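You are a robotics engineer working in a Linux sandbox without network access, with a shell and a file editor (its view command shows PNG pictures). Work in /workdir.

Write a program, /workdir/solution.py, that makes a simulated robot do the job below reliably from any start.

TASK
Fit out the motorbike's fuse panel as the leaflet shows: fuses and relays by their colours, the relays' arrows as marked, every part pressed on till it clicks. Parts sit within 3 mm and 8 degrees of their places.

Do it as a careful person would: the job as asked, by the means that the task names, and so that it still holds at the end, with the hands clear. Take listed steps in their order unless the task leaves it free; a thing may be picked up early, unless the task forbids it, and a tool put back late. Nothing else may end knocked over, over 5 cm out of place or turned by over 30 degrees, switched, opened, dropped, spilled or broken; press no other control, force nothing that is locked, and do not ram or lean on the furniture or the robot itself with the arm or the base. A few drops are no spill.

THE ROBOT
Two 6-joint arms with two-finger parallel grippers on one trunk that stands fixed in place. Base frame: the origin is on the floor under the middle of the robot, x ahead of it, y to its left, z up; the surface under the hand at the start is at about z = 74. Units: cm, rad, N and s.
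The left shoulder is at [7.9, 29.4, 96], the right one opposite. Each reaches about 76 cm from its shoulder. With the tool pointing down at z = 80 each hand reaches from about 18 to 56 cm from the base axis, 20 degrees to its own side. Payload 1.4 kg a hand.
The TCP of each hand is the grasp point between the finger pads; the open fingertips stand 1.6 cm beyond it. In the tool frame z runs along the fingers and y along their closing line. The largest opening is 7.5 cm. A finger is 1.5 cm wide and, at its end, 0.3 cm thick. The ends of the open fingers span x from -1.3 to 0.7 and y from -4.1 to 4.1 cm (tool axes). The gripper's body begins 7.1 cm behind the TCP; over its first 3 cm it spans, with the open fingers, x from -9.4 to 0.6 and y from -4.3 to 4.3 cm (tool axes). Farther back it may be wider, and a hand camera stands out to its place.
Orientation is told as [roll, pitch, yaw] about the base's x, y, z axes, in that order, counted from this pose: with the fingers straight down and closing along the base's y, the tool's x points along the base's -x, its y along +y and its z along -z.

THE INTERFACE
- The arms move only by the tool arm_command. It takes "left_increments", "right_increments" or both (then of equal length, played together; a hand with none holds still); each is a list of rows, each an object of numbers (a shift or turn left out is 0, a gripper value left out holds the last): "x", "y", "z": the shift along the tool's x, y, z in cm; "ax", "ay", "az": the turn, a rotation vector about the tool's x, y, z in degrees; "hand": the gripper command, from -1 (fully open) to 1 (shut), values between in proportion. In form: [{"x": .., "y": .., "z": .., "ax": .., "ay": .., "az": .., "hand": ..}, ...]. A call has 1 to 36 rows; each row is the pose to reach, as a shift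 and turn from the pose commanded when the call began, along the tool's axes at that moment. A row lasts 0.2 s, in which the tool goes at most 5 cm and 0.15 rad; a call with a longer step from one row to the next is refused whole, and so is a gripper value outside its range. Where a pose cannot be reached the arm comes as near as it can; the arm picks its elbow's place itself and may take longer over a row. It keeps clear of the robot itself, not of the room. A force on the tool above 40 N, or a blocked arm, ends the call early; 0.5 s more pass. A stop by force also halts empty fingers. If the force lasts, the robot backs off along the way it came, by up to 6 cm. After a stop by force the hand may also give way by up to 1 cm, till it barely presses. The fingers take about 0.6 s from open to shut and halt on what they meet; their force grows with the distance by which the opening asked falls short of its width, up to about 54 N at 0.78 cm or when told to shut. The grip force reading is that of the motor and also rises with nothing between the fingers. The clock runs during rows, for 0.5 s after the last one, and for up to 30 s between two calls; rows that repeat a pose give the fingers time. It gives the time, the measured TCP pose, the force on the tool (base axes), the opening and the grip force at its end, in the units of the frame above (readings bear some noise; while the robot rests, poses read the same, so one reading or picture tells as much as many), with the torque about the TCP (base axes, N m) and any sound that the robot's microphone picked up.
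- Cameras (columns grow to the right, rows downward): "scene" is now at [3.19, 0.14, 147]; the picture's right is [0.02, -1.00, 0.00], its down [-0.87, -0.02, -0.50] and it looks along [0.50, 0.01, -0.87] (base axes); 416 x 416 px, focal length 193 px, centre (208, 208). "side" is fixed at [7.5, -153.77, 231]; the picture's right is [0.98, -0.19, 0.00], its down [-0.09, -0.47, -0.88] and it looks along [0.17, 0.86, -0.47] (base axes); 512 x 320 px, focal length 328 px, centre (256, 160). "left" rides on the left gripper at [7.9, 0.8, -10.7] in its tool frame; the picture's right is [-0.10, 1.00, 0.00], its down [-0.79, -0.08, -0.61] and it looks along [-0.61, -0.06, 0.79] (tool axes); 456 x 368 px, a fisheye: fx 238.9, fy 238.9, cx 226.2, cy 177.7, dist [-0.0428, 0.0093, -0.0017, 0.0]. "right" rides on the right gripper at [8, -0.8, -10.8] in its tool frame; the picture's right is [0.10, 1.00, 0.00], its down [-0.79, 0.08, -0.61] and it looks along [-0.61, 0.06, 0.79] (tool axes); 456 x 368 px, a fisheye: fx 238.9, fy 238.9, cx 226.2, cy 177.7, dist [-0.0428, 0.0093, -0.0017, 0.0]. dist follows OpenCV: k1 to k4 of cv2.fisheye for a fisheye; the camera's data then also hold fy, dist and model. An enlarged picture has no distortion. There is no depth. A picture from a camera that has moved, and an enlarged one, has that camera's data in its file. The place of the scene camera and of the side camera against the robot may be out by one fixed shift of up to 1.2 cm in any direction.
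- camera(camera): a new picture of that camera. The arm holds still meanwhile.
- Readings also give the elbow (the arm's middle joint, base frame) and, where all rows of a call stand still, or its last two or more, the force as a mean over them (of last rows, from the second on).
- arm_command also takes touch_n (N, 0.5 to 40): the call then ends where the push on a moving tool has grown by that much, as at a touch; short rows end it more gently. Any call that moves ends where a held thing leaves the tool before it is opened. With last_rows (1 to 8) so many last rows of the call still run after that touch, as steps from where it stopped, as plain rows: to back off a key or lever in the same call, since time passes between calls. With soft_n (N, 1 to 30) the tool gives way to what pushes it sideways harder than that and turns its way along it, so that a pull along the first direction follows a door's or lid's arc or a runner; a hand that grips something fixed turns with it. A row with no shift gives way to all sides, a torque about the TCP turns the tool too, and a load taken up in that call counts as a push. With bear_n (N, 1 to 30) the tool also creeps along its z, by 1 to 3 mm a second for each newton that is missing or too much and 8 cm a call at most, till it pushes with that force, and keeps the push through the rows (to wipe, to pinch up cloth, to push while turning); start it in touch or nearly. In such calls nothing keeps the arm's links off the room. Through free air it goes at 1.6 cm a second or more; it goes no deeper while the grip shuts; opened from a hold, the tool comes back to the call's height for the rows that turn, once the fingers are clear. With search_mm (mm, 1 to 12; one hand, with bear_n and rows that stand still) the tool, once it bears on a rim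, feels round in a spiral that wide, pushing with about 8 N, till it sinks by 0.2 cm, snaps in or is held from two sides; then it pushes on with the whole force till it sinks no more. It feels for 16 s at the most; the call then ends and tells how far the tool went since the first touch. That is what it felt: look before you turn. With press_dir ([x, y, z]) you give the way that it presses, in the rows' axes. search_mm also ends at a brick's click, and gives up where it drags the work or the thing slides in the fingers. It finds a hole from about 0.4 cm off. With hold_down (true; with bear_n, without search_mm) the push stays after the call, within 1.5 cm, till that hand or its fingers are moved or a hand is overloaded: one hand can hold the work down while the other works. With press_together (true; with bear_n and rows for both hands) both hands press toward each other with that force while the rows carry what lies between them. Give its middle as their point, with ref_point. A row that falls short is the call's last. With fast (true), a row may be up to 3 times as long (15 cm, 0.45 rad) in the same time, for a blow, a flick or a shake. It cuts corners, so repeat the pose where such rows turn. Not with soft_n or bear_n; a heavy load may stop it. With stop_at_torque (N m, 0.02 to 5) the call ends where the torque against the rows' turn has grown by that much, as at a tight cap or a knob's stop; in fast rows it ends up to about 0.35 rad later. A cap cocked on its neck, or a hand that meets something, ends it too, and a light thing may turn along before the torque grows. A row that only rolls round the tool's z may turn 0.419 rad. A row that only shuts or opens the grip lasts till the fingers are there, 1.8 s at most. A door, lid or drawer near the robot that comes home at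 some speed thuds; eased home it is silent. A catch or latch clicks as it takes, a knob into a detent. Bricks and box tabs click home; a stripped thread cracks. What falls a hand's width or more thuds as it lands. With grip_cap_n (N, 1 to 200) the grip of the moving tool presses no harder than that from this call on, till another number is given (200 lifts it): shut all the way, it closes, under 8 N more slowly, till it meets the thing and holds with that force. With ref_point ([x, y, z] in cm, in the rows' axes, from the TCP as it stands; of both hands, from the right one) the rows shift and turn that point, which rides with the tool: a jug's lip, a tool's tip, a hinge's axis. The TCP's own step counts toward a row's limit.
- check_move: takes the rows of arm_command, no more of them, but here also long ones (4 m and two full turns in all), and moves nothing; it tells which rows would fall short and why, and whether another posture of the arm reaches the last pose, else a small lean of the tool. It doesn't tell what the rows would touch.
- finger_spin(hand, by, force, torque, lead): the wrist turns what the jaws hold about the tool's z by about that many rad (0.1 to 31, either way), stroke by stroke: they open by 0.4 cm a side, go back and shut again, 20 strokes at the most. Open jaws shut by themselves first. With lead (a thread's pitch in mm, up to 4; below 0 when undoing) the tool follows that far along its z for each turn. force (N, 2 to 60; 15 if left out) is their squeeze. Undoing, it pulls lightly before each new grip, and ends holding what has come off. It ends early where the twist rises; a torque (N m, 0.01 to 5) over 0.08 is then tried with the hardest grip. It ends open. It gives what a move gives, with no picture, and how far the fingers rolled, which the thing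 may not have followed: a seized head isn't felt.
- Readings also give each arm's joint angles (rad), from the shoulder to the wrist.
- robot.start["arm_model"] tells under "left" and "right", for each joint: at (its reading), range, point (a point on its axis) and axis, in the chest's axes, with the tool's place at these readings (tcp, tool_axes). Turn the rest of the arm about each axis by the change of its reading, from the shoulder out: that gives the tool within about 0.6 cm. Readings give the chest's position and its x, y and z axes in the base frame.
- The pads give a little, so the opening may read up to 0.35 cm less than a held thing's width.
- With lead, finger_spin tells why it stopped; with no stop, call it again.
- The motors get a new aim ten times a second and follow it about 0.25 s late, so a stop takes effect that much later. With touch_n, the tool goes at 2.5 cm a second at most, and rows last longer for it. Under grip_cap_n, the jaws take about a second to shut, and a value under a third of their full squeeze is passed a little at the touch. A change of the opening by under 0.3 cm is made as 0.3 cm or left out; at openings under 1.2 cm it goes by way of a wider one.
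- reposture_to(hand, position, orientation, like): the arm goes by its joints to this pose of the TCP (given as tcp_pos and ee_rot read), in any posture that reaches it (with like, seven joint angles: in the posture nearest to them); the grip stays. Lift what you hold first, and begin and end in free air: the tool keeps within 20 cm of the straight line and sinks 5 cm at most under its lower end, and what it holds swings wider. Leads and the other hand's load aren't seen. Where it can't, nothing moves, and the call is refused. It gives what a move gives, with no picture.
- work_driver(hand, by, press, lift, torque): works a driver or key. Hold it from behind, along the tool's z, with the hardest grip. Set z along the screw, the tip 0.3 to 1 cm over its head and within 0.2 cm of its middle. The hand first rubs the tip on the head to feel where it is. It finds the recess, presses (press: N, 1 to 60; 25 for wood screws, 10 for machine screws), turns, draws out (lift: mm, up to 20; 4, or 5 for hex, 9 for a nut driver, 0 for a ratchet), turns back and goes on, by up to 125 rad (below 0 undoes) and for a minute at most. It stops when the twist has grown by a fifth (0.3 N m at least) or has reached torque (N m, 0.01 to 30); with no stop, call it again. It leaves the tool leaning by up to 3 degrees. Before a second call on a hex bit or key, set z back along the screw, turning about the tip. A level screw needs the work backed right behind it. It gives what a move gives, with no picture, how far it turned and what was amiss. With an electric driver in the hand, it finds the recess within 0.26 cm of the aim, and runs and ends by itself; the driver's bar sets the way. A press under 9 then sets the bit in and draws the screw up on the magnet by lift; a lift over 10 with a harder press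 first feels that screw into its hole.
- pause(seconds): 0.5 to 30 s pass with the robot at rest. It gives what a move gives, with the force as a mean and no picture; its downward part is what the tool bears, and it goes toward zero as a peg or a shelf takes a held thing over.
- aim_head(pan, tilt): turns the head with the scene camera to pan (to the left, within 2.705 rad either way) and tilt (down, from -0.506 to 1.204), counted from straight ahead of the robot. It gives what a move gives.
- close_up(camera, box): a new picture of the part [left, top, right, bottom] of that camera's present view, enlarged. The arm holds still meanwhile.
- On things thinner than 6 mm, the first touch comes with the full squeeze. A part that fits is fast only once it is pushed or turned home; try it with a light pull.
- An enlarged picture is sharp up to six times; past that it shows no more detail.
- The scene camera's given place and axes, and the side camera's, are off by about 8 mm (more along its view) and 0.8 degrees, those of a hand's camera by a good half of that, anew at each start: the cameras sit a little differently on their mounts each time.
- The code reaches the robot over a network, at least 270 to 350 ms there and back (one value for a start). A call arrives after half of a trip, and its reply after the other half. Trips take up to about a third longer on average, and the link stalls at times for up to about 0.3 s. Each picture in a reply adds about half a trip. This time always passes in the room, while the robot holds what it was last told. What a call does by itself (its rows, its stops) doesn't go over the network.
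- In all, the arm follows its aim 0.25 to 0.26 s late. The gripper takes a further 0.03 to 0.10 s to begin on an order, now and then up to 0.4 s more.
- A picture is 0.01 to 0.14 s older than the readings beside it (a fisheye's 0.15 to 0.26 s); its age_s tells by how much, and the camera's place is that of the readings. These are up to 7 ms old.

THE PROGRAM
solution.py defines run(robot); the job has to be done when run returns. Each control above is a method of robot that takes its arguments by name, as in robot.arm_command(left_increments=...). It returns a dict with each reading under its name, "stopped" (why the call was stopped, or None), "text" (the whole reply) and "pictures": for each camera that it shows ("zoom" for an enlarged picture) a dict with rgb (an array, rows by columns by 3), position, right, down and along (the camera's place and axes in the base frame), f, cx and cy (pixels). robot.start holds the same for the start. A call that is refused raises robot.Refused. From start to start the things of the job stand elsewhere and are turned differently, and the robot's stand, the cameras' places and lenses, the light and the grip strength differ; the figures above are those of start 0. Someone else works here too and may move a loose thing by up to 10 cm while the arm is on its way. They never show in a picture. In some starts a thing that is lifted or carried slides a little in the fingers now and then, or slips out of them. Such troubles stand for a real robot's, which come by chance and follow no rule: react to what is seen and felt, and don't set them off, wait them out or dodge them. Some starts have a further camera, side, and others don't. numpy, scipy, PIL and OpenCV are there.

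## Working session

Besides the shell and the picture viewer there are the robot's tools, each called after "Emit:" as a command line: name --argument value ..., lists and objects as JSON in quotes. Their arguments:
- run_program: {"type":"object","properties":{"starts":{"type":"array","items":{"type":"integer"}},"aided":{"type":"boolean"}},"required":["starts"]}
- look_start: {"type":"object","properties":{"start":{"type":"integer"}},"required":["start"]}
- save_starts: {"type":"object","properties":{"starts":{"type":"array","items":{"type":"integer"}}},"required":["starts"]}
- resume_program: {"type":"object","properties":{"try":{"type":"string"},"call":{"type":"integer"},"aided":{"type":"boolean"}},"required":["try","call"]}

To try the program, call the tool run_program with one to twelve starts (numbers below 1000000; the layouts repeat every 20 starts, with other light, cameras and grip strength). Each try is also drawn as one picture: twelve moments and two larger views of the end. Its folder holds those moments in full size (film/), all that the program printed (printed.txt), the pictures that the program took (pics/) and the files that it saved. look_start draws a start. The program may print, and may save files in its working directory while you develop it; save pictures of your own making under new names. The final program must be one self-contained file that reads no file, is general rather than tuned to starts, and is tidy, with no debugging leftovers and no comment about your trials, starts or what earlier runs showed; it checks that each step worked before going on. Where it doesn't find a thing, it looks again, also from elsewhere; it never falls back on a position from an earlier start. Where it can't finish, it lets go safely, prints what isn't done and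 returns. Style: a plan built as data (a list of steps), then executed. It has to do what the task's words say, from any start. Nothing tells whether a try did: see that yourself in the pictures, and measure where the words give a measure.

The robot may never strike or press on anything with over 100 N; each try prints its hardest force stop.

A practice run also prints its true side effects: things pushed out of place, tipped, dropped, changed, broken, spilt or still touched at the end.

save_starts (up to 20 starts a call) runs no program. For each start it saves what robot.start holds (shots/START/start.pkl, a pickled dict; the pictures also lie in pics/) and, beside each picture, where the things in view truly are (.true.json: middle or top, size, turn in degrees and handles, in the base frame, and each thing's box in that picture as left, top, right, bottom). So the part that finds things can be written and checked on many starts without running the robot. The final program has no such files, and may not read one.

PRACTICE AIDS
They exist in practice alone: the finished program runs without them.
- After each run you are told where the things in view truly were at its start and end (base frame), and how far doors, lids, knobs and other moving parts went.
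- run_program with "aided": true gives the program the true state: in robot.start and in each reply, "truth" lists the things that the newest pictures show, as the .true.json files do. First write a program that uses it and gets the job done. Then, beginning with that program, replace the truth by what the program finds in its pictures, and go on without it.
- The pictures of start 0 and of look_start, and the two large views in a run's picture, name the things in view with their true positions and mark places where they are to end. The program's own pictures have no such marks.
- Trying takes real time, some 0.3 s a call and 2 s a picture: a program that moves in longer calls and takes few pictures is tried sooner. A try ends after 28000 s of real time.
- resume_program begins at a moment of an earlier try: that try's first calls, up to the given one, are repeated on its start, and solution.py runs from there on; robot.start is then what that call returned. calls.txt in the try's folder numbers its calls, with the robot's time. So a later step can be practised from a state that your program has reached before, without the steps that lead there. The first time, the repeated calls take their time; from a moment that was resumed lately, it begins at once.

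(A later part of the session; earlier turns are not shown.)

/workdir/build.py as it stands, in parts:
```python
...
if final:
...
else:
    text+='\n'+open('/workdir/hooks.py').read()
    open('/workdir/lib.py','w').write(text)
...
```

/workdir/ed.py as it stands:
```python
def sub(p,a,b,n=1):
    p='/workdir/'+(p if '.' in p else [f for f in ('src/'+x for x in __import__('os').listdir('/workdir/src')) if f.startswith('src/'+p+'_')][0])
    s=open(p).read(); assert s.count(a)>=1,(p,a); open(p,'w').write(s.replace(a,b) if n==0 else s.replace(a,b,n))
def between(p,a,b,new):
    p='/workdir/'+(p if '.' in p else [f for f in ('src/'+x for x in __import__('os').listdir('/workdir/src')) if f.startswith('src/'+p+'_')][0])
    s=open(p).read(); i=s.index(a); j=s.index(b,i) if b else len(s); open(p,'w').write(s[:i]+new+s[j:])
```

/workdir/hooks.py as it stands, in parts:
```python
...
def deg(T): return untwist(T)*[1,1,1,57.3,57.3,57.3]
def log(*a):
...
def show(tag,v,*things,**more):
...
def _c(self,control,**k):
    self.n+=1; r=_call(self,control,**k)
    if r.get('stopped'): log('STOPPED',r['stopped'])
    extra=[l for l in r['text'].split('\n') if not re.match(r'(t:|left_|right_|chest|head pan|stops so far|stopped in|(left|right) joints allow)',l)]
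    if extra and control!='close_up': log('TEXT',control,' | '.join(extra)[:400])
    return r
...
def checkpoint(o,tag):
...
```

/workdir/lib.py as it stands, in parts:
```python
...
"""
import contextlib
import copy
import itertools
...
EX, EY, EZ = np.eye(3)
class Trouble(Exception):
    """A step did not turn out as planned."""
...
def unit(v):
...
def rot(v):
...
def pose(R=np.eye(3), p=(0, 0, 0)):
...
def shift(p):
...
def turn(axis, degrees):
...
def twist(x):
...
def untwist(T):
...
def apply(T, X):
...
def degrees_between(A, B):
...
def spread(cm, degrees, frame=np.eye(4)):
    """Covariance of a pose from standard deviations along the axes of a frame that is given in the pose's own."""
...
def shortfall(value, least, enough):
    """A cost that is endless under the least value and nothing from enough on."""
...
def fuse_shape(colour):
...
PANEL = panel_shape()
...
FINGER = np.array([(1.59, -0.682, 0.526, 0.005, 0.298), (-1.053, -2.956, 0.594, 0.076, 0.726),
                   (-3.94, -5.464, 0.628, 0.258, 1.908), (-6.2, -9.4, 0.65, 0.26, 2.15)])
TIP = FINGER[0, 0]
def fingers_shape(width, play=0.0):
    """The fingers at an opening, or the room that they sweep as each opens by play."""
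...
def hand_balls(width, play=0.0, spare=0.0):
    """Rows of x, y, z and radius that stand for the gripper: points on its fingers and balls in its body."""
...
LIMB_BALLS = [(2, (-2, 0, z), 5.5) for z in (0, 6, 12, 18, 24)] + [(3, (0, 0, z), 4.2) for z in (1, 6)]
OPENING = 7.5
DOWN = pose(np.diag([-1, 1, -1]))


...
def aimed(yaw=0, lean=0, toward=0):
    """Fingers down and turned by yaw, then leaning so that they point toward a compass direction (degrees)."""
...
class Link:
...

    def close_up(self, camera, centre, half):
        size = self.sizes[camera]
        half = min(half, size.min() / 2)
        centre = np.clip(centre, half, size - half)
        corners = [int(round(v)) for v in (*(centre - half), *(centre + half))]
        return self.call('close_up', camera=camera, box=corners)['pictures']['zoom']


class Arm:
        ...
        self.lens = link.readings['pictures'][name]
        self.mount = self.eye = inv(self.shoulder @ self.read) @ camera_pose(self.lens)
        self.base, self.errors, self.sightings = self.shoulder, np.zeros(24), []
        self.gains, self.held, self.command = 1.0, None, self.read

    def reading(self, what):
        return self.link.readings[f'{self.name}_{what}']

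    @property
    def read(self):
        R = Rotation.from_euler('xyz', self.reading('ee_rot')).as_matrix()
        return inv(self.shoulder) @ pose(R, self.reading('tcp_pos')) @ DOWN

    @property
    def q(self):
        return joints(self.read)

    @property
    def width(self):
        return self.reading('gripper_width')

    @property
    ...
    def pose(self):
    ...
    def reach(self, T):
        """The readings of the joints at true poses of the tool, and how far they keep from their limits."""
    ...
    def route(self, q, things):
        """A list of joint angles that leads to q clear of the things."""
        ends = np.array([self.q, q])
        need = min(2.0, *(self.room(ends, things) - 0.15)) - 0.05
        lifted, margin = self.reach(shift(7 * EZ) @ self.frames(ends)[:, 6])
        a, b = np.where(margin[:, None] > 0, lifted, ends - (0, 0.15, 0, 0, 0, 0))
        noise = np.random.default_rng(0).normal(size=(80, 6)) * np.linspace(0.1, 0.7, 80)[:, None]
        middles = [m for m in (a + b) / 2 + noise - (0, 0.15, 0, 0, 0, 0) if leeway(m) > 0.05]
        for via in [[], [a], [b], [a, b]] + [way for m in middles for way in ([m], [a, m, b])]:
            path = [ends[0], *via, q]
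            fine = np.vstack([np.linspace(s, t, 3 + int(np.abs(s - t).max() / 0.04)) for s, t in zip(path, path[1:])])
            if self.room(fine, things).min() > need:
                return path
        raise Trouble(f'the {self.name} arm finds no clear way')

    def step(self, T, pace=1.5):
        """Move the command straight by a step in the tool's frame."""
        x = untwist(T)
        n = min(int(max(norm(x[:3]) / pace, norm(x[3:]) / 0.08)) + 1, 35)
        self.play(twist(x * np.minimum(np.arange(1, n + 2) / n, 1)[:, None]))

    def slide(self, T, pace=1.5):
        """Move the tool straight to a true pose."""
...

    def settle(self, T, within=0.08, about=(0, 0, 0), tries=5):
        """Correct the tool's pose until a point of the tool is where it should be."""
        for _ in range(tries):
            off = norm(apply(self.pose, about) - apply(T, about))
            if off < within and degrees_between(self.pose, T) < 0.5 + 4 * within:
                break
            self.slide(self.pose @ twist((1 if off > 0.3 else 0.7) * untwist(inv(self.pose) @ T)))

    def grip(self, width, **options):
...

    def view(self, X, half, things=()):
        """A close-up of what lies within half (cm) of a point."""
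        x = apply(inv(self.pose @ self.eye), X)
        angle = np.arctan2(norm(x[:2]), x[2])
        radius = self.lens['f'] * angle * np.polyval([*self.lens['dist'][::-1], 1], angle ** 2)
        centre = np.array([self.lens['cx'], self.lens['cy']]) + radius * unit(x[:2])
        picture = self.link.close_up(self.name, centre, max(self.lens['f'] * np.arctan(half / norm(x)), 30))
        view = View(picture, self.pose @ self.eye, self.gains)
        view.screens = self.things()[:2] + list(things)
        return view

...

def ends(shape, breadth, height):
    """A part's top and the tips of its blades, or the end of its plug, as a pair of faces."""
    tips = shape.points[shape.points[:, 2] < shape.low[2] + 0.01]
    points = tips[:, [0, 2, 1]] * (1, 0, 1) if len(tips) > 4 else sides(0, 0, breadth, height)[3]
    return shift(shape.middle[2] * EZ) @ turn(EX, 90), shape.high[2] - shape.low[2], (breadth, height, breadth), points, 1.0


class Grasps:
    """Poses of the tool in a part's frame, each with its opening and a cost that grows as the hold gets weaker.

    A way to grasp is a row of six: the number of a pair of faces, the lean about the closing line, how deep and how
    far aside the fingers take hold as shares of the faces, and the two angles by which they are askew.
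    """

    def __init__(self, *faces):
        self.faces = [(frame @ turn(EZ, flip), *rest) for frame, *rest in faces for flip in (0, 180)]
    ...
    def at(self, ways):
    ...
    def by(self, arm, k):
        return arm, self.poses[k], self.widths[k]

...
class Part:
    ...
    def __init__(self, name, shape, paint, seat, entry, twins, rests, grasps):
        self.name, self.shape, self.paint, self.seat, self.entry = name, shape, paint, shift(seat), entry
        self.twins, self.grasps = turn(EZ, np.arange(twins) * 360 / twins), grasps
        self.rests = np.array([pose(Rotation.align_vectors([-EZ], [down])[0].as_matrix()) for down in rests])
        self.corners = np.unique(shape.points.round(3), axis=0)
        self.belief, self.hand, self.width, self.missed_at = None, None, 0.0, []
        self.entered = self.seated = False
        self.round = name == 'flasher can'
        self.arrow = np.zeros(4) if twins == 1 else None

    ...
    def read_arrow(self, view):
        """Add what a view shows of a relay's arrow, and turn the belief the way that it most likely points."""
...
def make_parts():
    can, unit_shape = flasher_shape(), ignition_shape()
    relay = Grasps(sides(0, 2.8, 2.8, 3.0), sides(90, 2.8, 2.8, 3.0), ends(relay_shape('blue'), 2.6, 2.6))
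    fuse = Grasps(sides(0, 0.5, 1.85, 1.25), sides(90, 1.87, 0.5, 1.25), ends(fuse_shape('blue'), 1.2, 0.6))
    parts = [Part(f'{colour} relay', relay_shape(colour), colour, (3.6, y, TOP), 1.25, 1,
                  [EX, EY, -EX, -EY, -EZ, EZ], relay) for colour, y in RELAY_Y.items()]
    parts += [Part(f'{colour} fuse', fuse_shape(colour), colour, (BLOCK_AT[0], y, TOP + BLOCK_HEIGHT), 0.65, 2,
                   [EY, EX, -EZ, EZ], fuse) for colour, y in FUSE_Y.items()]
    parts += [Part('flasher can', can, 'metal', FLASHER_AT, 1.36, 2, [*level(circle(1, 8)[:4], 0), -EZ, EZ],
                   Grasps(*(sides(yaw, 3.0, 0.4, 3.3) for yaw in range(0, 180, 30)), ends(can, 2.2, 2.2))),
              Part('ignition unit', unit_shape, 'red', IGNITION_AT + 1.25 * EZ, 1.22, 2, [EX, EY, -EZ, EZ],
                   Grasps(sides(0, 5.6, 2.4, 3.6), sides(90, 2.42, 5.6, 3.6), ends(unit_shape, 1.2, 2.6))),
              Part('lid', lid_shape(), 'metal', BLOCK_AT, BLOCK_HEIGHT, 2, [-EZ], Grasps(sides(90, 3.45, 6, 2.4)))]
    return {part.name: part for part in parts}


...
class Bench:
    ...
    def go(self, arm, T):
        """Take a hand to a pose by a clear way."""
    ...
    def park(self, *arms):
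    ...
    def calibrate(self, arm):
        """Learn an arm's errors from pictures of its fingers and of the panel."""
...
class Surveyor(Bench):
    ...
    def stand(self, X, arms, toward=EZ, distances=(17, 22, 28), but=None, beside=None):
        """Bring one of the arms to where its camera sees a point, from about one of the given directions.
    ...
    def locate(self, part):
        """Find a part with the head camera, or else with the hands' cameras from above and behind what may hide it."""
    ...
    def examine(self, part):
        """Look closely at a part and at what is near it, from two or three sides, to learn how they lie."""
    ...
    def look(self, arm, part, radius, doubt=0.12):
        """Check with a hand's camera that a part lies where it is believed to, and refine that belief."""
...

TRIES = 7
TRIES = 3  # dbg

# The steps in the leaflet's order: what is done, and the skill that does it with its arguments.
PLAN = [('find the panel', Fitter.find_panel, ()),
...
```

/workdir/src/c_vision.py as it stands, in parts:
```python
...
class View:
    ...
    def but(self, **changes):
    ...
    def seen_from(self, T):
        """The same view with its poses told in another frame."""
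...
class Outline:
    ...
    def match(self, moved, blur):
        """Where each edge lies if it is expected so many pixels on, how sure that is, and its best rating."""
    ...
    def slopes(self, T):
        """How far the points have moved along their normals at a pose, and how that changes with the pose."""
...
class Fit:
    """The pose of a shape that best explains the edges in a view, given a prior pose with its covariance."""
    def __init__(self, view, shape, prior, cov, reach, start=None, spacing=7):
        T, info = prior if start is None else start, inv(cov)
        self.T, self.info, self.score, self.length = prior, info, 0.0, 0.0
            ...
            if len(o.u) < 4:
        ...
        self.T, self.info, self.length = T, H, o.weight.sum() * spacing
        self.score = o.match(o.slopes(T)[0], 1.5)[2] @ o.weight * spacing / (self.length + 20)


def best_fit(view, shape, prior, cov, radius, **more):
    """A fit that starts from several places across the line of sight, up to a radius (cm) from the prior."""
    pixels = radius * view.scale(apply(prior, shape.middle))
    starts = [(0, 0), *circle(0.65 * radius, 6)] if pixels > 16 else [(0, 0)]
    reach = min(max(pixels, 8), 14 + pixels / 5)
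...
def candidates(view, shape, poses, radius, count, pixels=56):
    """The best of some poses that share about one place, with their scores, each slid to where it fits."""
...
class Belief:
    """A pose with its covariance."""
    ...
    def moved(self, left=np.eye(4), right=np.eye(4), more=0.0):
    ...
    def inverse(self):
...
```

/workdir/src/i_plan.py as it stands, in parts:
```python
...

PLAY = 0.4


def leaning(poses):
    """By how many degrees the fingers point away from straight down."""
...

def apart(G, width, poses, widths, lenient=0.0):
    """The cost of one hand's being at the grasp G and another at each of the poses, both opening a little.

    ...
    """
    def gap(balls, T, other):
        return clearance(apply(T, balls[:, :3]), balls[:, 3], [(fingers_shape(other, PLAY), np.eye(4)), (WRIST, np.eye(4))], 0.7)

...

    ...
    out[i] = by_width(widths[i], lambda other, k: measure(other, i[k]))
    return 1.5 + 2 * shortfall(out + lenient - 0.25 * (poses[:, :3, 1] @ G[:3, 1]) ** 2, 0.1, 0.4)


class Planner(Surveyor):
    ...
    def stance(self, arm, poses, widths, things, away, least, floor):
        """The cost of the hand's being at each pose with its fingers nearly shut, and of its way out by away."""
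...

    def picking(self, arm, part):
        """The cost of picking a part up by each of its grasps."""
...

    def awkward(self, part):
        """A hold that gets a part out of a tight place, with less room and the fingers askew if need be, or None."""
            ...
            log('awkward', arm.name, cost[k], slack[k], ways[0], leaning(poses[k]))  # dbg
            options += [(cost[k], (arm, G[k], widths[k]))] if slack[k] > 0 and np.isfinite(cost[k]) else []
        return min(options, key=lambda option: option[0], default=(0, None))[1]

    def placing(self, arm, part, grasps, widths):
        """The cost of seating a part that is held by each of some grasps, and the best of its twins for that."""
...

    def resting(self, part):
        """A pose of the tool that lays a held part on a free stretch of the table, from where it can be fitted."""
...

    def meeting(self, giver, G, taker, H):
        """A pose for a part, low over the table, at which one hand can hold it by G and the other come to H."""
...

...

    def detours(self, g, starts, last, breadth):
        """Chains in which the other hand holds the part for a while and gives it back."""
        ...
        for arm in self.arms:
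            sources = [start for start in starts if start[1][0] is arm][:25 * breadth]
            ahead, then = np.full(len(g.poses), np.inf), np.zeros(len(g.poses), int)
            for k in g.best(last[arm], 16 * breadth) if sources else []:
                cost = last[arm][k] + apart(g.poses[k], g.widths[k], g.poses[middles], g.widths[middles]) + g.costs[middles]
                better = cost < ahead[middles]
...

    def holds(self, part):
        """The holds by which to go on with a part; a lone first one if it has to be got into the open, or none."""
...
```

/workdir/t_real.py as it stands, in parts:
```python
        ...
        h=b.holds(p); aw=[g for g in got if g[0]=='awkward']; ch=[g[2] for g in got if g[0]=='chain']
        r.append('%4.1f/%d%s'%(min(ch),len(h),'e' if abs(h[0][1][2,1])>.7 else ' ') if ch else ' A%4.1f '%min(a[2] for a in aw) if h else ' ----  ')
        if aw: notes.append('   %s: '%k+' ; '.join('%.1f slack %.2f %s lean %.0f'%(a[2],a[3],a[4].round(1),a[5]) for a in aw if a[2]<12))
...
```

View /tmp/a.png

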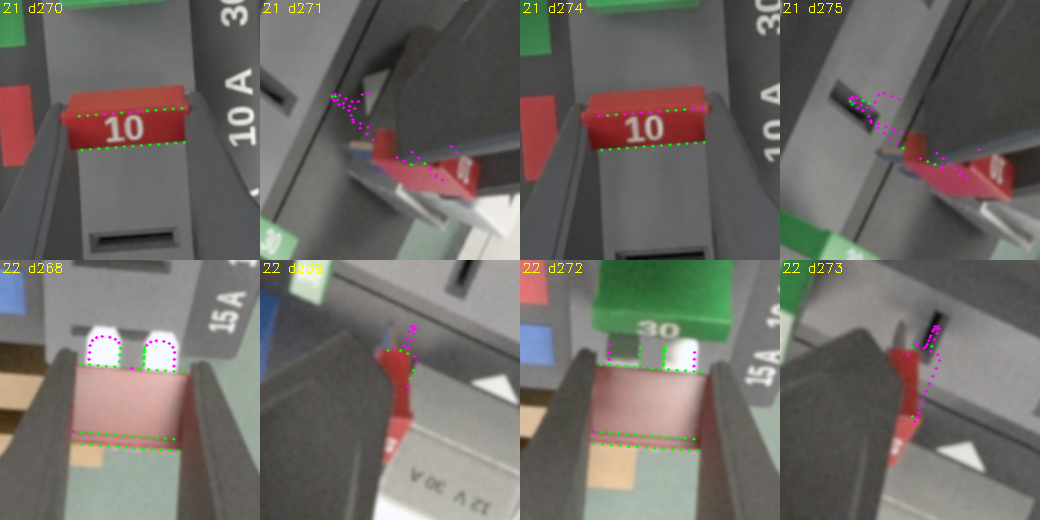

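```bash
cd /workdir && python3 - <<'EOF'
from ed import *
sub('a',"import contextlib\n","import collections\nimport contextlib\n")
sub('c',"""        self.score = o.match(o.slopes(T)[0], 1.5)[2] @ o.weight * spacing / (self.length + 20)
""","""        self.score = o.match(o.slopes(T)[0], 1.5)[2] @ o.weight * spacing / (self.length + 20)

    @property
    def evidence(self):
        \"\"\"The length of the edges that were found, less some of that of those that were not.\"\"\"
        return (self.score - 0.3) * self.length
""")
# ---- arm
between('e',"        for via in [[], [a], [b], [a, b]]","    def step(self",'''        tried = []
        for via in [[], [a], [b], [a, b]] + [way for m in middles for way in ([m], [a, m, b])]:
            path = [ends[0], *via, q]
            fine = np.vstack([np.linspace(s, t, 3 + int(np.abs(s - t).max() / 0.04)) for s, t in zip(path, path[1:])])
            tried.append((self.room(fine, things).min(), path))
            if tried[-1][0] > need:
                break
        room, path = max(tried, key=lambda trial: trial[0])
        if room < min(need, 0.7):
            raise Trouble(f'the {self.name} arm finds no clear way')
        return path

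''')
sub('e',"""    def settle(self""","""    def withdraw(self, T):
        \"\"\"Move the tool straight away to a true pose and check that it has come most of the way.\"\"\"
        way = norm((T - self.pose)[:3, 3])
        self.slide(T, 0.8)
        if norm((T - self.pose)[:3, 3]) > 0.5 * way:
            raise Trouble(f'the {self.name} hand does not get away')

    def settle(self""")
sub('e',"""    def close_up(self""","""    @property
    def clicks(self):
        return self.heard.count('snap') + self.heard.count('click')

    def close_up(self""")
# ---- parts
sub('f',"def ends(shape, breadth, height):","def ends(shape, breadth, height, cost=1.0):")
sub('f',"(breadth, height, breadth), points, 1.0","(breadth, height, breadth), points, cost")
sub('f',"ends(fuse_shape('blue'), 1.2, 0.6)","ends(fuse_shape('blue'), 1.2, 0.6, 1.5)")
sub('f',"class Grasps:","""# An arm, its tool's pose in a part's frame, its opening, and the way to grasp unless the hold is already taken.
Hold = collections.namedtuple('Hold', 'arm grasp width way')


class Grasps:""")
sub('f',"return arm, self.poses[k], self.widths[k]","return Hold(arm, self.poses[k], self.widths[k], self.ways[k])")
sub('f',"""        self.entered = self.seated = False
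""","""        self.entered = self.clicked = self.seated = False
        self.handlings = self.layings = 0
""")
sub('f',"""    @property
    def thin(self):""","""    @property
    def hold(self):
        return Hold(self.hand, inv(self.belief.T), self.hand.width, None)

    @property
    def thin(self):""")
# ---- planner
between('i',"def apart(G,","    def gap(balls",'''def apart(hold, poses, widths, lenient=0.0):
    """The cost of a second hand's being at each of some grasps beside a hold, both opening a little.

    Hands that close along the same line need more room, since one could shut on the other's fingers.
    """
    _, G, width, _ = hold

''')
sub('i',"return 1.5 + 2 * shortfall(out + lenient - 0.25 * (poses[:, :3, 1] @ G[:3, 1]) ** 2, 0.1, 0.4)","return 1.2 + 4 * shortfall(out + lenient - 0.25 * (poses[:, :3, 1] @ G[:3, 1]) ** 2, 0.12, 0.45)")
between('i',"    def picking(self","    def awkward",'''    def picking(self, arm, part, grasps, widths, costs):
        """The cost of picking a part up by each of some grasps."""
        poses = part.pose @ grasps
        lean = leaning(poses)
        cost = np.where(lean < 55, (lean / (25 if part.thin else 35)) ** 2 + costs * (1 + part.thin), np.inf)
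        i = np.flatnonzero(np.isfinite(cost))
        cost[i] += self.stance(arm, poses[i], widths[i], self.things(but=part), poses[i] @ part.before(grasps[i], 2.5),
                               0.2, -0.15 if part.thin else 0.3)
        return cost

''')
sub('i',"(cost[k], (arm, G[k], widths[k]))","(cost[k], Hold(arm, G[k], widths[k], None))")
between('i',"    def placing(self","    def resting",'''    def placing(self, arm, part, grasps, widths, least=0.3):
        """The cost of seating a part that is held by each of some grasps, and the best of its twins for that.

        A fuse that is pinched by its narrow sides tips over when it is pressed.
        """
        lean = leaning(grasps)
        i = np.flatnonzero(lean < 50)
        costs = np.full((len(part.twins), len(grasps)), np.inf)
        for cost, twin in zip(costs, part.twins):
            poses = part.seat @ twin @ grasps[i]
            cost[i] = (lean[i] / 25) ** 2 + self.stance(arm, poses, widths[i], self.things(but=part),
                                                        shift((part.entry + 4) * EZ) @ poses, least, 0) / 2
        return costs.min(0) + 6 * part.thin * grasps[:, 0, 1] ** 2, part.twins[costs.argmin(0)]

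    def placing_as_held(self, part):
        arm, G, width, _ = part.hold
        costs, twins = self.placing(arm, part, G[None], np.array([width]), 0.05)
        return costs[0], twins[0]

''')
between('i',"    def meeting(self","    def detours",'''    def meeting(self, part, hold, following):
        """A pose for a part, low over the table, at which one hand can leave its hold and the other come to its own."""
        rng = np.random.default_rng(part.handlings)
        poses = pose(Rotation.random(5000, rng).as_matrix(), rng.uniform((-18, -14, 10), (-2, 14, 26), (5000, 3)))
        things, giver, taker = self.things(but=part), hold.arm, following.arm
        stops = [(h.arm, h.grasp @ shift(-back * EZ)) for back in (0, 6) for h in (hold, following)]
        for size in (0.25, 0.12, 0):
            angles, margins = zip(*(arm.reach(poses @ T) for arm, T in stops))
            a, b = angles[:2]
            cost = (shortfall(np.array(margins), 0.06, 0.5).sum(0) + poses[:, 2, 3] / 15
                    + norm(poses[:, :2, 3] - (-11, 2), axis=1) / 25 + 0.1 * np.abs(a - giver.q).max(1))
            i = np.argsort(cost)[:min(60, np.isfinite(cost).sum())]
            for (arm, _), q in zip(stops, angles):
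                cost[i] += shortfall(arm.room(q[i], things, hand_balls(3.5)), 2.0, 3.0)
            i = [k for k in i[np.argsort(cost[i])][:12] if np.isfinite(cost[k])
                 and taker.room(b[k], giver.things(a[k])[2:], hand_balls(3.5)) > 1.5
                 and giver.room(a[k], taker.things(b[k])[2:], hand_balls(3.5)) > 1.5]
            if not i:
                return None
            steps = rng.normal(size=(len(i), 60, 6)) * size * (10, 10, 10, 1, 1, 1) * (np.arange(60) > 0)[:, None]
            best, poses = poses[i[0]], (poses[i, None] @ twist(steps)).reshape(-1, 4, 4)
        return best

    def chains(self, part, breadth):
        """Lists of holds that lead to the seat, each with its cost, the cheapest first."""
        g = part.grasps
        last = {arm: self.placing(arm, part, g.poses, g.widths)[0] + 2 * g.costs for arm in self.arms}
        if part.hand:
            starts, options = [(0.0, part.hold)], [(self.placing_as_held(part)[0], [part.hold])]
        else:
            starts, options = [], []
            for arm in self.arms:
                cost = self.picking(arm, part, g.poses, g.widths, g.costs)
                k = np.argmin(cost + last[arm])
                options.append((cost[k] + last[arm][k], [g.by(arm, k)]))
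                starts += [(cost[k], g.by(arm, k)) for k in g.best(cost, 45 * breadth)]
        for arm in self.arms:
            takers = g.best(last[arm], 150 * breadth if part.hand else 40 * breadth)
            options += [(cost + total, [hold, g.by(arm, k)]) for cost, hold in starts if hold.arm is not arm
                        for total, k in self.passes(g, hold, takers, last[arm])]
        if min(cost for cost, _ in options) > 5:
            options += self.detours(g, starts, last, breadth)
        return sorted((option for option in options if np.isfinite(option[0])), key=lambda option: option[0])

    @staticmethod
    def passes(g, hold, takers, ahead):
        """The two best of some grasps to take a part over from a hold, each with its cost and that which lies ahead."""
        cost = ahead[takers] + apart(hold, g.poses[takers], g.widths[takers])
        return [(cost[k], takers[k]) for k in np.argsort(cost)[:2] if np.isfinite(cost[k])]

''')
sub('i',"if start[1][0] is arm]","if start[1].arm is arm]")
sub('i',"apart(g.poses[k], g.widths[k], g.poses[middles]","apart(g.by(arm, k), g.poses[middles]")
between('i',"    def holds(self",None,'''    def polish(self, part, cost, holds):
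        """Shift each hold of a chain a little to where it costs the least."""
        holds = list(holds)
        for size, j in itertools.product((1, 0.7, 0.4), [j for j, hold in enumerate(holds) if hold.way is not None]):
            arm, steps = holds[j].arm, self.rng.normal(size=(50, 6)) * size * (np.arange(50) > 0)[:, None]
            ways = holds[j].way + steps * (0, 8, 0.1, 0.1, 0, 0)
            ways[:, 2] = ways[:, 2].clip(0.3, 0.95)
            G, widths, own = part.grasps.at(ways)
            costs = self.picking(arm, part, G, widths, own) if j == 0 else own * (j < len(holds) - 1)
            if j == len(holds) - 1:
                costs = self.placing(arm, part, G, widths)[0] + 2 * own + np.nan_to_num(costs)
            costs = costs + sum(apart(other, G, widths) for other in holds[max(j - 1, 0):j] + holds[j + 1:j + 2])
            k = costs.argmin()
            if np.isfinite(costs[0]):
                cost, holds[j] = cost + costs[k] - costs[0], Hold(arm, G[k], widths[k], ways[k])
        return cost, holds

    def chain(self, part, breadth=1):
        """The cost and the list of the best holds that lead to the seat and for which the hands can meet."""
        def possible(option):
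            return all(self.meeting(part, *pair) is not None for pair in zip(option[1], option[1][1:]))

        found = list(itertools.islice(filter(possible, self.chains(part, breadth)[:14 * breadth]), 3))
        found = sorted(found + [self.polish(part, *option) for option in found], key=lambda option: option[0])
        cost, holds = next(filter(possible, found), (np.inf, []))
        log('chain', part.name, cost, [(h[0].name, (np.round(h[1][:3, 2], 1) + 0).tolist(), (np.round(h[1][:3, 1], 1) + 0).tolist(), np.round(apply(h[1], (0.11, 0, TIP)), 1).tolist()) for h in holds], [round(float(apart(a, [b.grasp], [b.width])[0]), 1) for a, b in zip(holds, holds[1:])])  # dbg
        return cost, holds

    def holds(self, part):
        """The holds by which to go on with a part; a lone first one if it has to be got into the open.

        There are none if a held part had better be laid down, or a lying one cannot be grasped.
        """
        if part.hand and self.placing_as_held(part)[0] < 4 and part.handlings < 7:
            return [part.hold]
        cost, holds = self.chain(part)
        if cost > 8:
            cost, holds = min((cost, holds), self.chain(part, 3), key=lambda chain: chain[0])
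        if part.hand:
            return [] if part.handlings > 4 or cost > 8 + 2 * part.layings else holds
        return holds or [hold for hold in [self.awkward(part)] if hold]


''')
sub('i',"""            costs = self.picking(arm, part, G, widths, own) if j == 0 else own * (j < len(holds) - 1)
            if j == len(holds) - 1:
                costs = self.placing(arm, part, G, widths)[0] + 2 * own + np.nan_to_num(costs)
            costs = costs + sum(apart(other, G, widths) for other in holds[max(j - 1, 0):j] + holds[j + 1:j + 2])
""","""            costs = sum(apart(other, G, widths) for other in holds[max(j - 1, 0):j] + holds[j + 1:j + 2])
            costs = costs + (self.picking(arm, part, G, widths, own) if j == 0 else own if j < len(holds) - 1 else 0)
            if j == len(holds) - 1:
                costs = costs + self.placing(arm, part, G, widths)[0] + 2 * own
""")
EOF
cat > src/j_skills.py <<'EOF'
# ---------------------------------------------------------------- picking, passing on and pressing home

GIVE = 0.02  # cm by which an arm bends under each newton without its readings showing it
HARDEST = 36
TRIES = 8
TRIES = 5  # dbg


class Fitter(Planner):
    """Does the work, and checks each step by eye, ear or feel."""

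    pops = 0

    @staticmethod
    def track(view, part, hand, radius, least):
        """Fit a held part in a view, given a belief about the hand's pose, and correct how it is held.

        The part may have slid between the pads. Gives its pose, or None if it scores less than the least.
        """
        placed, pads = hand.moved(right=part.belief.T), inv(part.belief.T) @ shift(0.5 * EZ)

        def trial(cm, degrees, start=None):
            doubt = part.belief.cov + spread((cm, cm / 15, cm), (0.4, degrees, 0.4), pads)
            return *placed.moved(more=doubt).after(view, part.shape, radius, start=start), doubt

        belief, fit, doubt = trial(0.1, 2)
        if fit.score < 0.5:
            turned = placed.T @ pads @ turn(EY, np.arange(-60, 61, 5)) @ inv(pads)
            trials = [trial(0.5, 20, T) for _, T in candidates(view, part.shape, turned, 1.0, 6, 80)]
            best = max(trials, key=lambda other: other[1].evidence)
            log('  slid?', fit.score, best[1].score, int(fit.length), int(best[1].length))  # dbg
            if best[1].score > fit.score + 0.06:
                belief, fit, doubt = best
        log('track', part.name, fit.score, int(fit.length), deg(inv(placed.T) @ belief.T)); show('track', view, (part.shape, fit.T))  # dbg
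        if fit.score < least:
            return None
        share = doubt @ inv(doubt + placed.cov)
        part.belief = Belief(part.belief.T @ twist(share @ untwist(inv(placed.T) @ belief.T)),
                             doubt - share @ (doubt + placed.cov - belief.cov) @ share.T)
        return belief.T

    def inspect(self, part):
        """Measure with a hand's own camera how it holds a part."""
        arm = part.hand
        if not part.gripped:
            raise Trouble(f'the {part.name} has slipped out')
        view = arm.view(part.middle, part.shape.span + 1.0).seen_from(arm.pose)
        if self.track(view, part, Belief(np.eye(4), np.zeros((6, 6))), 0.4, 0.2) is None:
            raise Trouble(f'the {part.name} is not made out in the {arm.name} hand')
        if part.round:
            spun = [part.belief.moved(right=T, more=spread(0.02, (0.2, 0.2, 8))).after(view, part.shape, 0.1)
                    for T in turn(EZ, np.arange(0, 161, 20))]
            belief, fit = max(spun, key=lambda trial: trial[1].score)
            log('  spun?', spun[0][1].score, fit.score, deg(inv(part.belief.T) @ belief.T)[5])  # dbg
            part.belief = belief if fit.score > spun[0][1].score + 0.025 else part.belief
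        part.read_arrow(view)

    @staticmethod
    def close_on(arm, part, width):
        """Shut the fingers on a part and check that they have met it."""
        arm.grip(0)
        log('shut', arm.name, arm.width, width, np.array(arm.reading('contact_force')))  # dbg
        if not (0.5 * width if part.thin else width - 0.4) < arm.width < width + 0.25:
            raise Trouble(f'the {arm.name} hand missed the {part.name}')

    @staticmethod
    def take(arm, part, T):
        """Note that an arm now holds a part that was at the pose T, square between its fingers."""
        held, middle = inv(arm.pose) @ T, part.shape.middle.copy()
        across = np.eye(3)[np.abs(held[1, :3]).argmax()] * np.sign(held[1, :3])
        if across[2]:
            middle[2] = part.shape.high[2] - arm.width / 2 - 0.04
        elif part.round:
            across = unit(held[1, :3] * (1, 1, 0))
        square = pose(Rotation.align_vectors([EY], [held[:3, :3] @ across])[0].as_matrix())
        middle = apply(held, middle)
        held = shift(middle * (1, 0, 1)) @ square @ shift(-middle) @ held
        part.belief = Belief(held, spread((0.12, 0.03, 0.12), (1.0, 3, 1.0), inv(held) @ shift(0.5 * EZ)))
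        if part.hand:
            part.hand.held = None
        part.hand, part.width, part.clicked, arm.held = arm, arm.width, False, part

    @staticmethod
    def release(part):
        arm = part.hand
        part.belief = Belief(part.seat if part.seated else part.pose, spread(0.3, 3))
        part.hand, part.handlings, arm.held = None, 0, None
        arm.ease()
        arm.withdraw(shift(5 * EZ) @ arm.pose)

    def pick(self, part, hold):
        """Pick a part up from where it lies."""
        arm, G, width, _ = hold
        self.park(self.other(arm))
        start, opening = part.pose, part.opening(G)
        room = arm.room(arm.reach(start @ G)[0], self.things(but=part)[1:], hand_balls(opening))
        arm.grip(max(opening + 2 * np.clip(room / 2, 0.15, 0.7), 1.3))
        self.go(arm, start @ G @ part.before(G, 2.5))
        for gap, radius, within in ((2.5, 0.7, 0.3), (0.6, 0.3, 0.08)):
            arm.settle(self.aim(part, start, G) @ part.before(G, gap), within)
            self.look(arm, part, radius)
        T = self.aim(part, start, G)
        arm.settle(T @ part.before(G, 0.3))
        if apply(T, TIP * EZ)[2] < 0.25:
            T = shift(-0.1 * EZ) @ T
        arm.slide(T, 0.7)
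        arm.settle(T, 0.06, tries=2)
        log('settled', deg(inv(T) @ arm.pose), np.array(arm.reading('contact_force')))  # dbg
        self.close_on(arm, part, width)
        self.take(arm, part, part.pose)
        part.handlings = 0
        arm.withdraw(shift(4 * EZ) @ arm.pose)
        self.inspect(part)

    @staticmethod
    def aim(part, planned, G):
        """The tool's pose for a grasp that was planned when the part was believed at another pose."""
        turns = turn(EZ, np.arange(4) * 90) if part.arrow is not None else np.eye(4)[None]
        poses = part.pose @ turns
        return poses[np.argmin(degrees_between(planned, poses))] @ G

    def pass_on(self, part, hold):
        """Hand a part to the other hand, which takes it by the given hold."""
        taker, H, width, _ = hold
        giver, place = part.hand, self.meeting(part, part.hold, hold)
        self.park(taker)
        self.go(giver, place @ part.hold.grasp)
        self.inspect(part)
        taker.grip(max(width + 2 * PLAY, 1.3))
        self.go(taker, self.aim(part, place, H) @ part.before(H, 3.5))
        other = Belief(giver.pose, spread(0.4, 1.2))
        for gap, radius in ((1.8, 0.8), (0.5, 0.3), (0.3, 0.2)):
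            other = self.sight_hands(part, taker, other, radius)
            G = inv(part.pose) @ self.aim(part, place, H)
            if not np.isfinite(apart(part.hold, [G], [width], 0.03)):
                raise Trouble(f'the {part.name} has slid in the {giver.name} hand')
            T = other.T @ part.belief.T @ G
            taker.settle(T @ part.before(H, gap), 0.25 * gap)
        taker.slide(T, 0.5)
        taker.settle(T, 0.06, tries=2)
        log('settled', deg(inv(T) @ taker.pose), np.array(taker.reading('contact_force')))  # dbg
        before = giver.pose
        self.close_on(taker, part, width)
        self.take(taker, part, other.T @ inv(before) @ part.pose)
        part.handlings += 1
        giver.ease()
        giver.withdraw(giver.pose @ shift(-6 * EZ))
        self.inspect(part)
        self.park(giver)

    def sight_hands(self, part, taker, other, radius):
        """Refine, by the cameras of both hands, the belief of where the giving one is for the taking one."""
        giver, fingers = part.hand, fingers_shape(taker.width)
        tips = other.moved(more=spread(0.03, 0.1)).inverse().moved(right=taker.pose)
        view = giver.view(apply(giver.pose @ tips.T, (-0.7, 0, -0.5)), 3.5 + radius, [(part.shape, part.pose)])
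        view = view.seen_from(giver.pose)
        after, fit = tips.after(view, fingers, radius)
        log('tips', fit.score, int(fit.length), deg(inv(tips.T) @ after.T)); show('tips', view, (fingers, fit.T))  # dbg
        found = fit.score > 0.45 and fit.length > 200
        other = (after if found else tips).moved(right=inv(taker.pose)).inverse()
        view = taker.view(apply(other.T @ part.belief.T, part.shape.middle), part.shape.span + radius + 0.6,
                          [(fingers_shape(giver.width), other.T)])
        seen = self.track(view, part, other, radius, 0.35 if found else 0.25)
        if seen is None and not found:
            raise Trouble(f'the hands do not see each other to pass the {part.name}')
        return other if seen is None else Belief(seen @ inv(part.belief.T), other.cov)

    def lay_down(self, part):
        """Put a held part on a free stretch of the table."""
        arm, T = part.hand, self.resting(part)
        self.park(self.other(arm))
        self.go(arm, shift(4 * EZ) @ T)
        arm.slide(T, 0.7)
        part.layings += 1
        self.release(part)

    def socket(self, arm, part):
        """A view of a part's socket, told against the panel that it shows, and where the panel seems to the arm."""
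        X = part.seat[:3, 3]
        seated = [(p.shape, p.pose) for p in self.parts.values() if p.seated and p is not part]
        view = arm.view(X, 4.5 + part.shape.span, seated + self.other(arm).things() + [(part.shape, part.pose)])
        fit = best_fit(view, PANEL, np.eye(4), spread(0.3, 1, shift(X)), 0.5, spacing=9)
        log('socket', arm.name, fit.score, int(fit.length), apply(fit.T, X) - X, deg(fit.T)[3:]); show('socket', view, (PANEL, fit.T))  # dbg
        if fit.score < 0.35:
            raise Trouble(f'the {arm.name} camera does not make out the socket')
        view = view.seen_from(fit.T)
        return view.but(screens=view.screens[:2] + seated + [(PANEL, np.eye(4))]), fit.T

    def gauge(self, part, helper):
        """Where a held part is against the panel, and whether a helping hand's camera has seen that from the side."""
        arm, seen = part.hand, None
        view, panel = self.socket(arm, part)
        self.track(view.seen_from(inv(panel) @ arm.pose), part, Belief(np.eye(4), np.zeros((6, 6))), 0.3, 0.4)
        tool = Belief(inv(panel) @ arm.pose, spread((0.07, 0.03, 0.1), 0.4))
        if helper:
            with contextlib.suppress(Trouble):
                view = self.socket(helper, part)[0]
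                view.screens.append((fingers_shape(arm.width), tool.T))
                seen = self.track(view, part, tool, 0.3 + 0.15 * part.shape.span, 0.42)
        log('gauge', (tool.T @ part.belief.T if seen is None else seen)[:3, 3] - part.seat[:3, 3], seen is not None)  # dbg
        return (tool.T @ part.belief.T, False) if seen is None else (seen, True)

    def watch(self, part, swing):
        """Bring the free hand to where it sees a held part from so many degrees off the closing line, if it can."""
        arm = part.hand
        across = np.outer((1, -1), apply(turn(EZ, swing), unit(arm.pose[:3, 1] * (1, 1, 0)))) + 0.55 * EZ
        with contextlib.suppress(Trouble):
            return self.stand(part.seat[:3, 3] + part.entry * EZ, [self.other(arm)], across, (22, 28, 35), part, arm)

    def line_up(self, part, seat):
        """Bring a held part to just over its socket, and give the tool's pose at which it will be home."""
        arm, swings, sightings = part.hand, [-35, 35], 0
        helper = self.watch(part, 0)
        for rounds in range(1, 6):
            T, seen = self.gauge(part, helper)
            if not np.isfinite(self.placing_as_held(part)[0]):
                raise Trouble(f'the {part.name} has slid in the {arm.name} hand')
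            home, off = seat @ inv(T) @ arm.pose, norm((T - seat)[:2, 3])
            sightings += seen
            last = rounds == 5 or rounds > 1 and off < 0.25 and (sightings > 1 or not seen and not swings)
            arm.settle(shift((part.entry + (0.2 if last else 0.4)) * EZ) @ home, 0.07 if last else 0.1, part.belief.T[:3, 3])
            if last:
                return home
            if not seen and swings:
                helper = self.watch(part, swings.pop()) or helper

    def press(self, arm, home, rim):
        """Push the tool down toward a pose till there is a click, giving way to the side once in touch, and ease off.

        The push also ends at the hardest force, or at a lesser one while the tool is still higher than the rim.
        Tells whether there was a click.
        """
        lag, clicks = inv(arm.read) @ arm.command, self.link.clicks
        for _ in range(30):
            T, force = arm.pose, arm.force
            left = T[2, 3] - home[2, 3] + GIVE * max(force[2], 0)
            log('  press', deg(T @ inv(home))[3:], (T - home)[:3, 3], left, force, arm.width)  # dbg
            if self.link.clicks > clicks or force[2] > (13 if left > rim else HARDEST) or left < -1.8:
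                break
            aside = 0.6 * (home - T)[:2, 3] if force[2] < 5 else 0.04 * force[:2]
            down = 0.45 if 5 < force[2] < 28 and left < rim else 0.22
            try:
                arm.slide(pose(rot(0.5 * untwist(home @ inv(T))[3:]) @ T[:3, :3], T[:3, 3] + (*aside, -down)))
            except Trouble:
                break
        for _ in range(2):
            arm.step(inv(arm.command) @ shift(GIVE * max(arm.force[2], 0) * EZ) @ arm.read @ lag, 0.5)
        log('  eased', deg(inv(home) @ arm.pose), arm.force, 'snap' * (self.link.clicks > clicks))  # dbg
        return self.link.clicks > clicks

    def insert(self, part):
        """Bring a held part over its socket and press it in."""
        arm, seat = part.hand, part.seat @ self.placing_as_held(part)[1]
        self.park(self.other(arm))
        self.go(arm, shift((part.entry + 4) * EZ) @ seat @ part.hold.grasp)
        arm.slide(shift((part.entry + 1.6) * EZ) @ seat @ part.hold.grasp)
        before = part.belief.T
        self.inspect(part)
        if degrees_between(before, part.belief.T) > 10 or not part.arrow_known:
            raise Trouble(f'the {part.name} is not held as it should be')
        home = self.line_up(part, seat)
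        self.park(self.other(arm))
        checkpoint(self, 'hover ' + part.name)  # dbg
        part.seated = part.clicked = self.press(arm, home, part.entry + 0.2)
        if not part.clicked and (part.thin or arm.pose[2, 3] - home[2, 3] > part.entry - 0.5):
            arm.withdraw(shift(2.0 * EZ) @ arm.pose)
            raise Trouble(f'the {part.name} did not find its socket')
        self.release(part)
        self.check(arm, part)

    def check(self, arm, part, highest=np.inf):
        """See whether a part stands in its socket. It is seated if it has also clicked and is not too high."""
        arm.grip(6)
        view, doubt = self.socket(arm, part)[0], spread((0.08, 0.08, 0.6), 3)
        fit = max((Fit(view, part.shape, part.seat, doubt, 7, shift(z * EZ) @ part.seat, 4)
                   for z in np.arange(0, part.entry + 0.3, 0.2)), key=lambda fit: fit.score)
        off = untwist(inv(part.seat) @ fit.T)
        log('check', part.name, fit.score, int(fit.length), deg(inv(part.seat) @ fit.T), part.clicked); show('check', view, (part.shape, fit.T))  # dbg
        there = fit.length < 60 or fit.score > 0.25 and norm(off[:2]) < 0.35 and norm(off[3:]) < 0.2
        part.seated = part.clicked and there and off[2] < highest
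        part.entered = there and not part.seated
        part.belief = Belief(part.seat if part.seated else fit.T, spread(0.1, 1))

    def press_home(self, part):
        """Press on a part that stands in its socket, with shut fingertips."""
        turns = aimed(*(self.rng.uniform(lo, hi, 400) for lo, hi in ((-180, 180), (0, 30), (-180, 180))))
        poses = part.seat @ shift(part.shape.high[2] * EZ) @ turns @ shift(-np.array([FINGER[0, 1:3].mean(), 0, TIP]))
        costs = np.array([self.stance(arm, poses, np.zeros(len(poses)), self.things(but=part), shift(4 * EZ) @ poses, 0.2, 0)
                          + 15 * (1 + poses[:, 2, 2]) + 2 * np.abs(poses[:, 1, 1]) for arm in self.arms])
        a, k = np.unravel_index(costs.argmin(), costs.shape)
        arm, part.entered = self.arms[a], False
        self.park(self.other(arm))
        arm.grip(0)
        self.go(arm, shift((part.entry + 3) * EZ) @ poses[k])
        home = self.socket(arm, part)[1] @ poses[k]
        arm.settle(shift((part.entry + 0.4) * EZ) @ home, 0.05, TIP * EZ)
        part.seated = part.clicked = self.press(arm, home, part.entry + 1) or part.clicked
        arm.withdraw(shift(5 * EZ) @ arm.pose)
        self.check(arm, part)
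        part.entered = False

    def advance(self, part):
        """Take a part one step nearer to its seat."""
        if part.entered:
            return self.press_home(part)
        if not part.hand:
            self.locate(part)
            self.examine(part)
        holds = self.holds(part)
        if not holds and part.hand:
            self.lay_down(part)
        elif not holds:
            raise Trouble(f'the {part.name} cannot be grasped as it lies')
        elif not part.hand:
            self.pick(part, holds[0])
        elif len(holds) > 1:
            self.pass_on(part, holds[1])
        else:
            self.insert(part)

    def recover(self):
        """After a trouble, note what has been dropped, get the hands out of tight places and look at what they hold."""
        for arm in sorted(self.arms, key=lambda arm: arm.held is not None):
            if arm.held and not arm.held.gripped:
                arm.held.hand = arm.held.belief = arm.held = None
            if arm.room(arm.q, self.things(arm)) < 2:
                if not arm.held:
                    arm.ease()
                arm.slide(shift(3 * EZ) @ arm.pose if arm.held else arm.pose @ shift(-5 * EZ), 0.8)
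            if arm.held:
                with contextlib.suppress(Trouble):
                    self.inspect(arm.held)

    def fit(self, name):
        """Get a part into its seat, trying again after troubles, and then put back whatever has popped out."""
        part, trouble, troubles = self.parts[name], None, 0
        for _ in range(40):
            try:
                if trouble:
                    self.recover()
                trouble = None
                if part.seated:
                    break
                self.advance(part)
            except Trouble as error:
                log('TROUBLE', error)  # dbg
                trouble, troubles, part.handlings = error, troubles + 1, part.handlings + 1
                if troubles > TRIES:
                    raise
        else:
            raise Trouble(f'the {name} does not click')
        log('SEATED', name); checkpoint(self, name)  # dbg
        if self.link.heard.count('pop') > self.pops:
            self.review()

    def review(self):
        """Look at every seated part, and fit those again that have come loose."""
        self.pops = self.link.heard.count('pop')
        fitted = [part for part in self.parts.values() if part.seated]
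        for part in fitted:
            with contextlib.suppress(Trouble):
                self.check(self.stand(part.middle, self.arms, EZ - 0.8 * EX, but=part), part, 0.3)
        for part in fitted:
            if not part.seated:
                self.fit(part.name)

    def ready(self, side):
        self.calibrate(self.arms[side == 'right'])

    def let_go(self):
        """Lay down what is still held and take the hands away."""
        self.recover()
        for arm in self.arms:
            if arm.held:
                self.lay_down(arm.held)
        self.park(*self.arms)


EOF
python3 - <<'EOF'
from ed import *
sub('k',"TRIES = 7\nTRIES = 3  # dbg\n\n","")
sub('i',"PLAY = 0.4\n\n\n","")
sub('e',"OPENING = 7.5\n","OPENING = 7.5\nPLAY = 0.4  # cm by which each finger opens to let a part go or to pass over it\n")
sub('e',"""    def view(self, X""","""    def ease(self):
        self.grip(max(self.width + 2 * PLAY, 1.3))

    def view(self, X""")
sub('hooks.py',"(t:|left_|right_|chest|head pan|stops so far|stopped in|(left|right) joints allow)","(t:|left_|right_|chest|head pan|stops so far|stopped in|(left|right) joints allow|$)")
EOF
python3 build.py; sed -n 1,12p src/i_plan.py | head -8; sed -i "s/'e' if abs(h\[0\]\[1\]\[2,1\])>.7 else ' '/'e' if abs(h[0][1][2,1])>.7 else ' '/" t_real.py
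(python3 t_real.py "range(0,10)" > /tmp/r0.txt 2>&1 &) ; timeout 570 python3 t_real.py "range(10,20)" > /tmp/r1.txt 2>&1; cat /tmp/r0.txt /tmp/r1.txt | cut -c1-150
```

```text
2150 lines
# ---------------------------------------------------------------- choosing grasps and where the hands meet

def leaning(poses):
    """By how many degrees the fingers point away from straight down."""
    return np.degrees(np.arccos(-poses[..., 2, 2].clip(-1, 1)))


def by_width(widths, measure):
 0  6.0/3   5.6/3e  5.0/2e  1.7/2   3.8/2   4.0/2   4.5/2   4.4/2   2.8/1  38s
 1  5.0/3e  5.0/3   3.7/2   1.7/2   4.4/2   3.4/2   inf/1   inf/1   1.3/1  76s 
   red fuse: 0.4 slack 0.44 [  3.  -97.4   0.4   0.1  -0.2  -1.2] lean 9 
   blue fuse: 0.8 slack 0.35 [   3.  -102.1    0.8    0.5   -0.8    0.9] lean 11 ; 2.9 slack 0.30 [  2.  101.1   0.7  -0.   10.7  -4.1] lean 16
 2  4.5/3   5.2/3e  inf/1   2.0/2   4.5/3   6.8/2   6.2/2   3.4/2   1.1/1  63s 
   flasher can: 3.3 slack 0.10 [  7.  -83.6   0.7  -0.3  -0.8  -0.7] lean 18 ; 6.6 slack 0.06 [  4.  138.8   0.5   0.4 -12.1  12. ] lean 36
 3  5.4/3e  4.7/3   5.9/2e  1.6/2   4.9/2   6.1/2   7.0/2   8.3/2   1.0/1  48s
 4  5.1/3e  6.0/3   3.6/2   2.0/2   6.3/2   inf/1   6.2/2   4.5/3   1.1/1  86s 
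   green fuse: 4.2 slack 0.12 [   3.  -100.6    0.4   -0.4   -5.3    1.4] lean 14 ; 6.0 slack 0.08 [  2.  123.1   0.4   0.1   5.   -6.6] lean 35
 5  5.2/2   5.5/2   inf/1   1.9/2   4.1/2   4.4/2   4.9/3   4.7/2   1.2/1  54s 
   flasher can: 1.4 slack 0.41 [ 9.  84.   0.6 -0.2  5.  -1.4] lean 24 ; 3.1 slack 0.21 [  8.  -44.8   0.5   0.2   1.4   5.5] lean 38
 6  9.0/3e  7.8/3e  7.0/3e  5.2/3e  4.1/2   4.3/1   4.5/2   5.6/2   4.0/1  45s
 7  5.5/3   4.6/3   4.0/2   2.8/2   4.0/2   3.4/2   8.8/3e  8.7/3e  1.1/1  75s
10  5.5/2   5.7/3   inf/1e  3.2/2   4.7/2   4.6/2   4.2/2   5.1/2   2.4/1  43s 
   flasher can: 3.8 slack 0.21 [13.  43.4  0.6  0.  -0.1  2.8] lean 43 ; 2.5 slack 0.26 [13.  24.   0.6 -0.  -1.8  3.2] lean 24
11  5.3/3   6.1/3   inf/1   2.2/2   4.7/2   5.4/2  10.7/3e  3.6/2   1.2/1  75s 
   flasher can: 1.5 slack 0.39 [   5.  -114.3    0.6    0.     3.9    6.8] lean 29 ; 1.9 slack 0.38 [ 4.  69.9  0.6 -0.1 -8.  -4.2] lean 30
12  5.0/3   2.3/1   inf/1   2.4/2   5.2/2   3.6/2   7.3/2   5.1/2   1.4/1  42s 
   flasher can: 1.6 slack 0.40 [  9.  -59.7   0.5   0.3   0.3  -1.5] lean 37 ; 3.2 slack 0.33 [  9.  -89.2   0.7  -0.  -13.6  -0.6] lean 39
13  2.3/1   5.3/3   5.1/2   0.9/1   4.7/3   5.3/2   6.9/2   9.5/3e  1.3/1  49s
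14  4.9/3   5.0/3   5.1/2   0.9/1   5.2/2   3.7/2   6.5/2   5.9/3   1.3/1  81s
15  5.4/2   6.4/2   5.6/3e  1.8/2   5.2/2   7.1/2   5.8/2   3.9/2   1.3/1  45s
16  6.6/2   8.4/3   6.6/2   3.0/2   5.8/2   4.5/2   6.5/2   7.8/2   1.3/1  44s
17  4.7/3   5.4/3e  4.8/2   2.1/2   5.5/2   5.1/2   4.6/3   5.9/3   1.8/1  48s
18  4.5/2   4.5/3   4.1/2   1.8/2   3.9/2   3.5/2   5.9/2   inf/1e  2.1/1  49s 
   blue fuse: 7.3 slack 0.02 [   3.  -122.1    0.4   -0.4    5.9   -1. ] lean 34 ; 4.2 slack 0.32 [  4.  -13.4   0.7   0.1  -0.4   6.7] lean 14
19  5.1/2   inf/1   7.7/3e  3.3/3   4.9/2   4.3/2   4.6/2   3.3/1   3.1/1  33s 
   white relay: 1.6 slack 0.34 [  2.  110.4   0.9  -0.5   0.5  -1.7] lean 20
```

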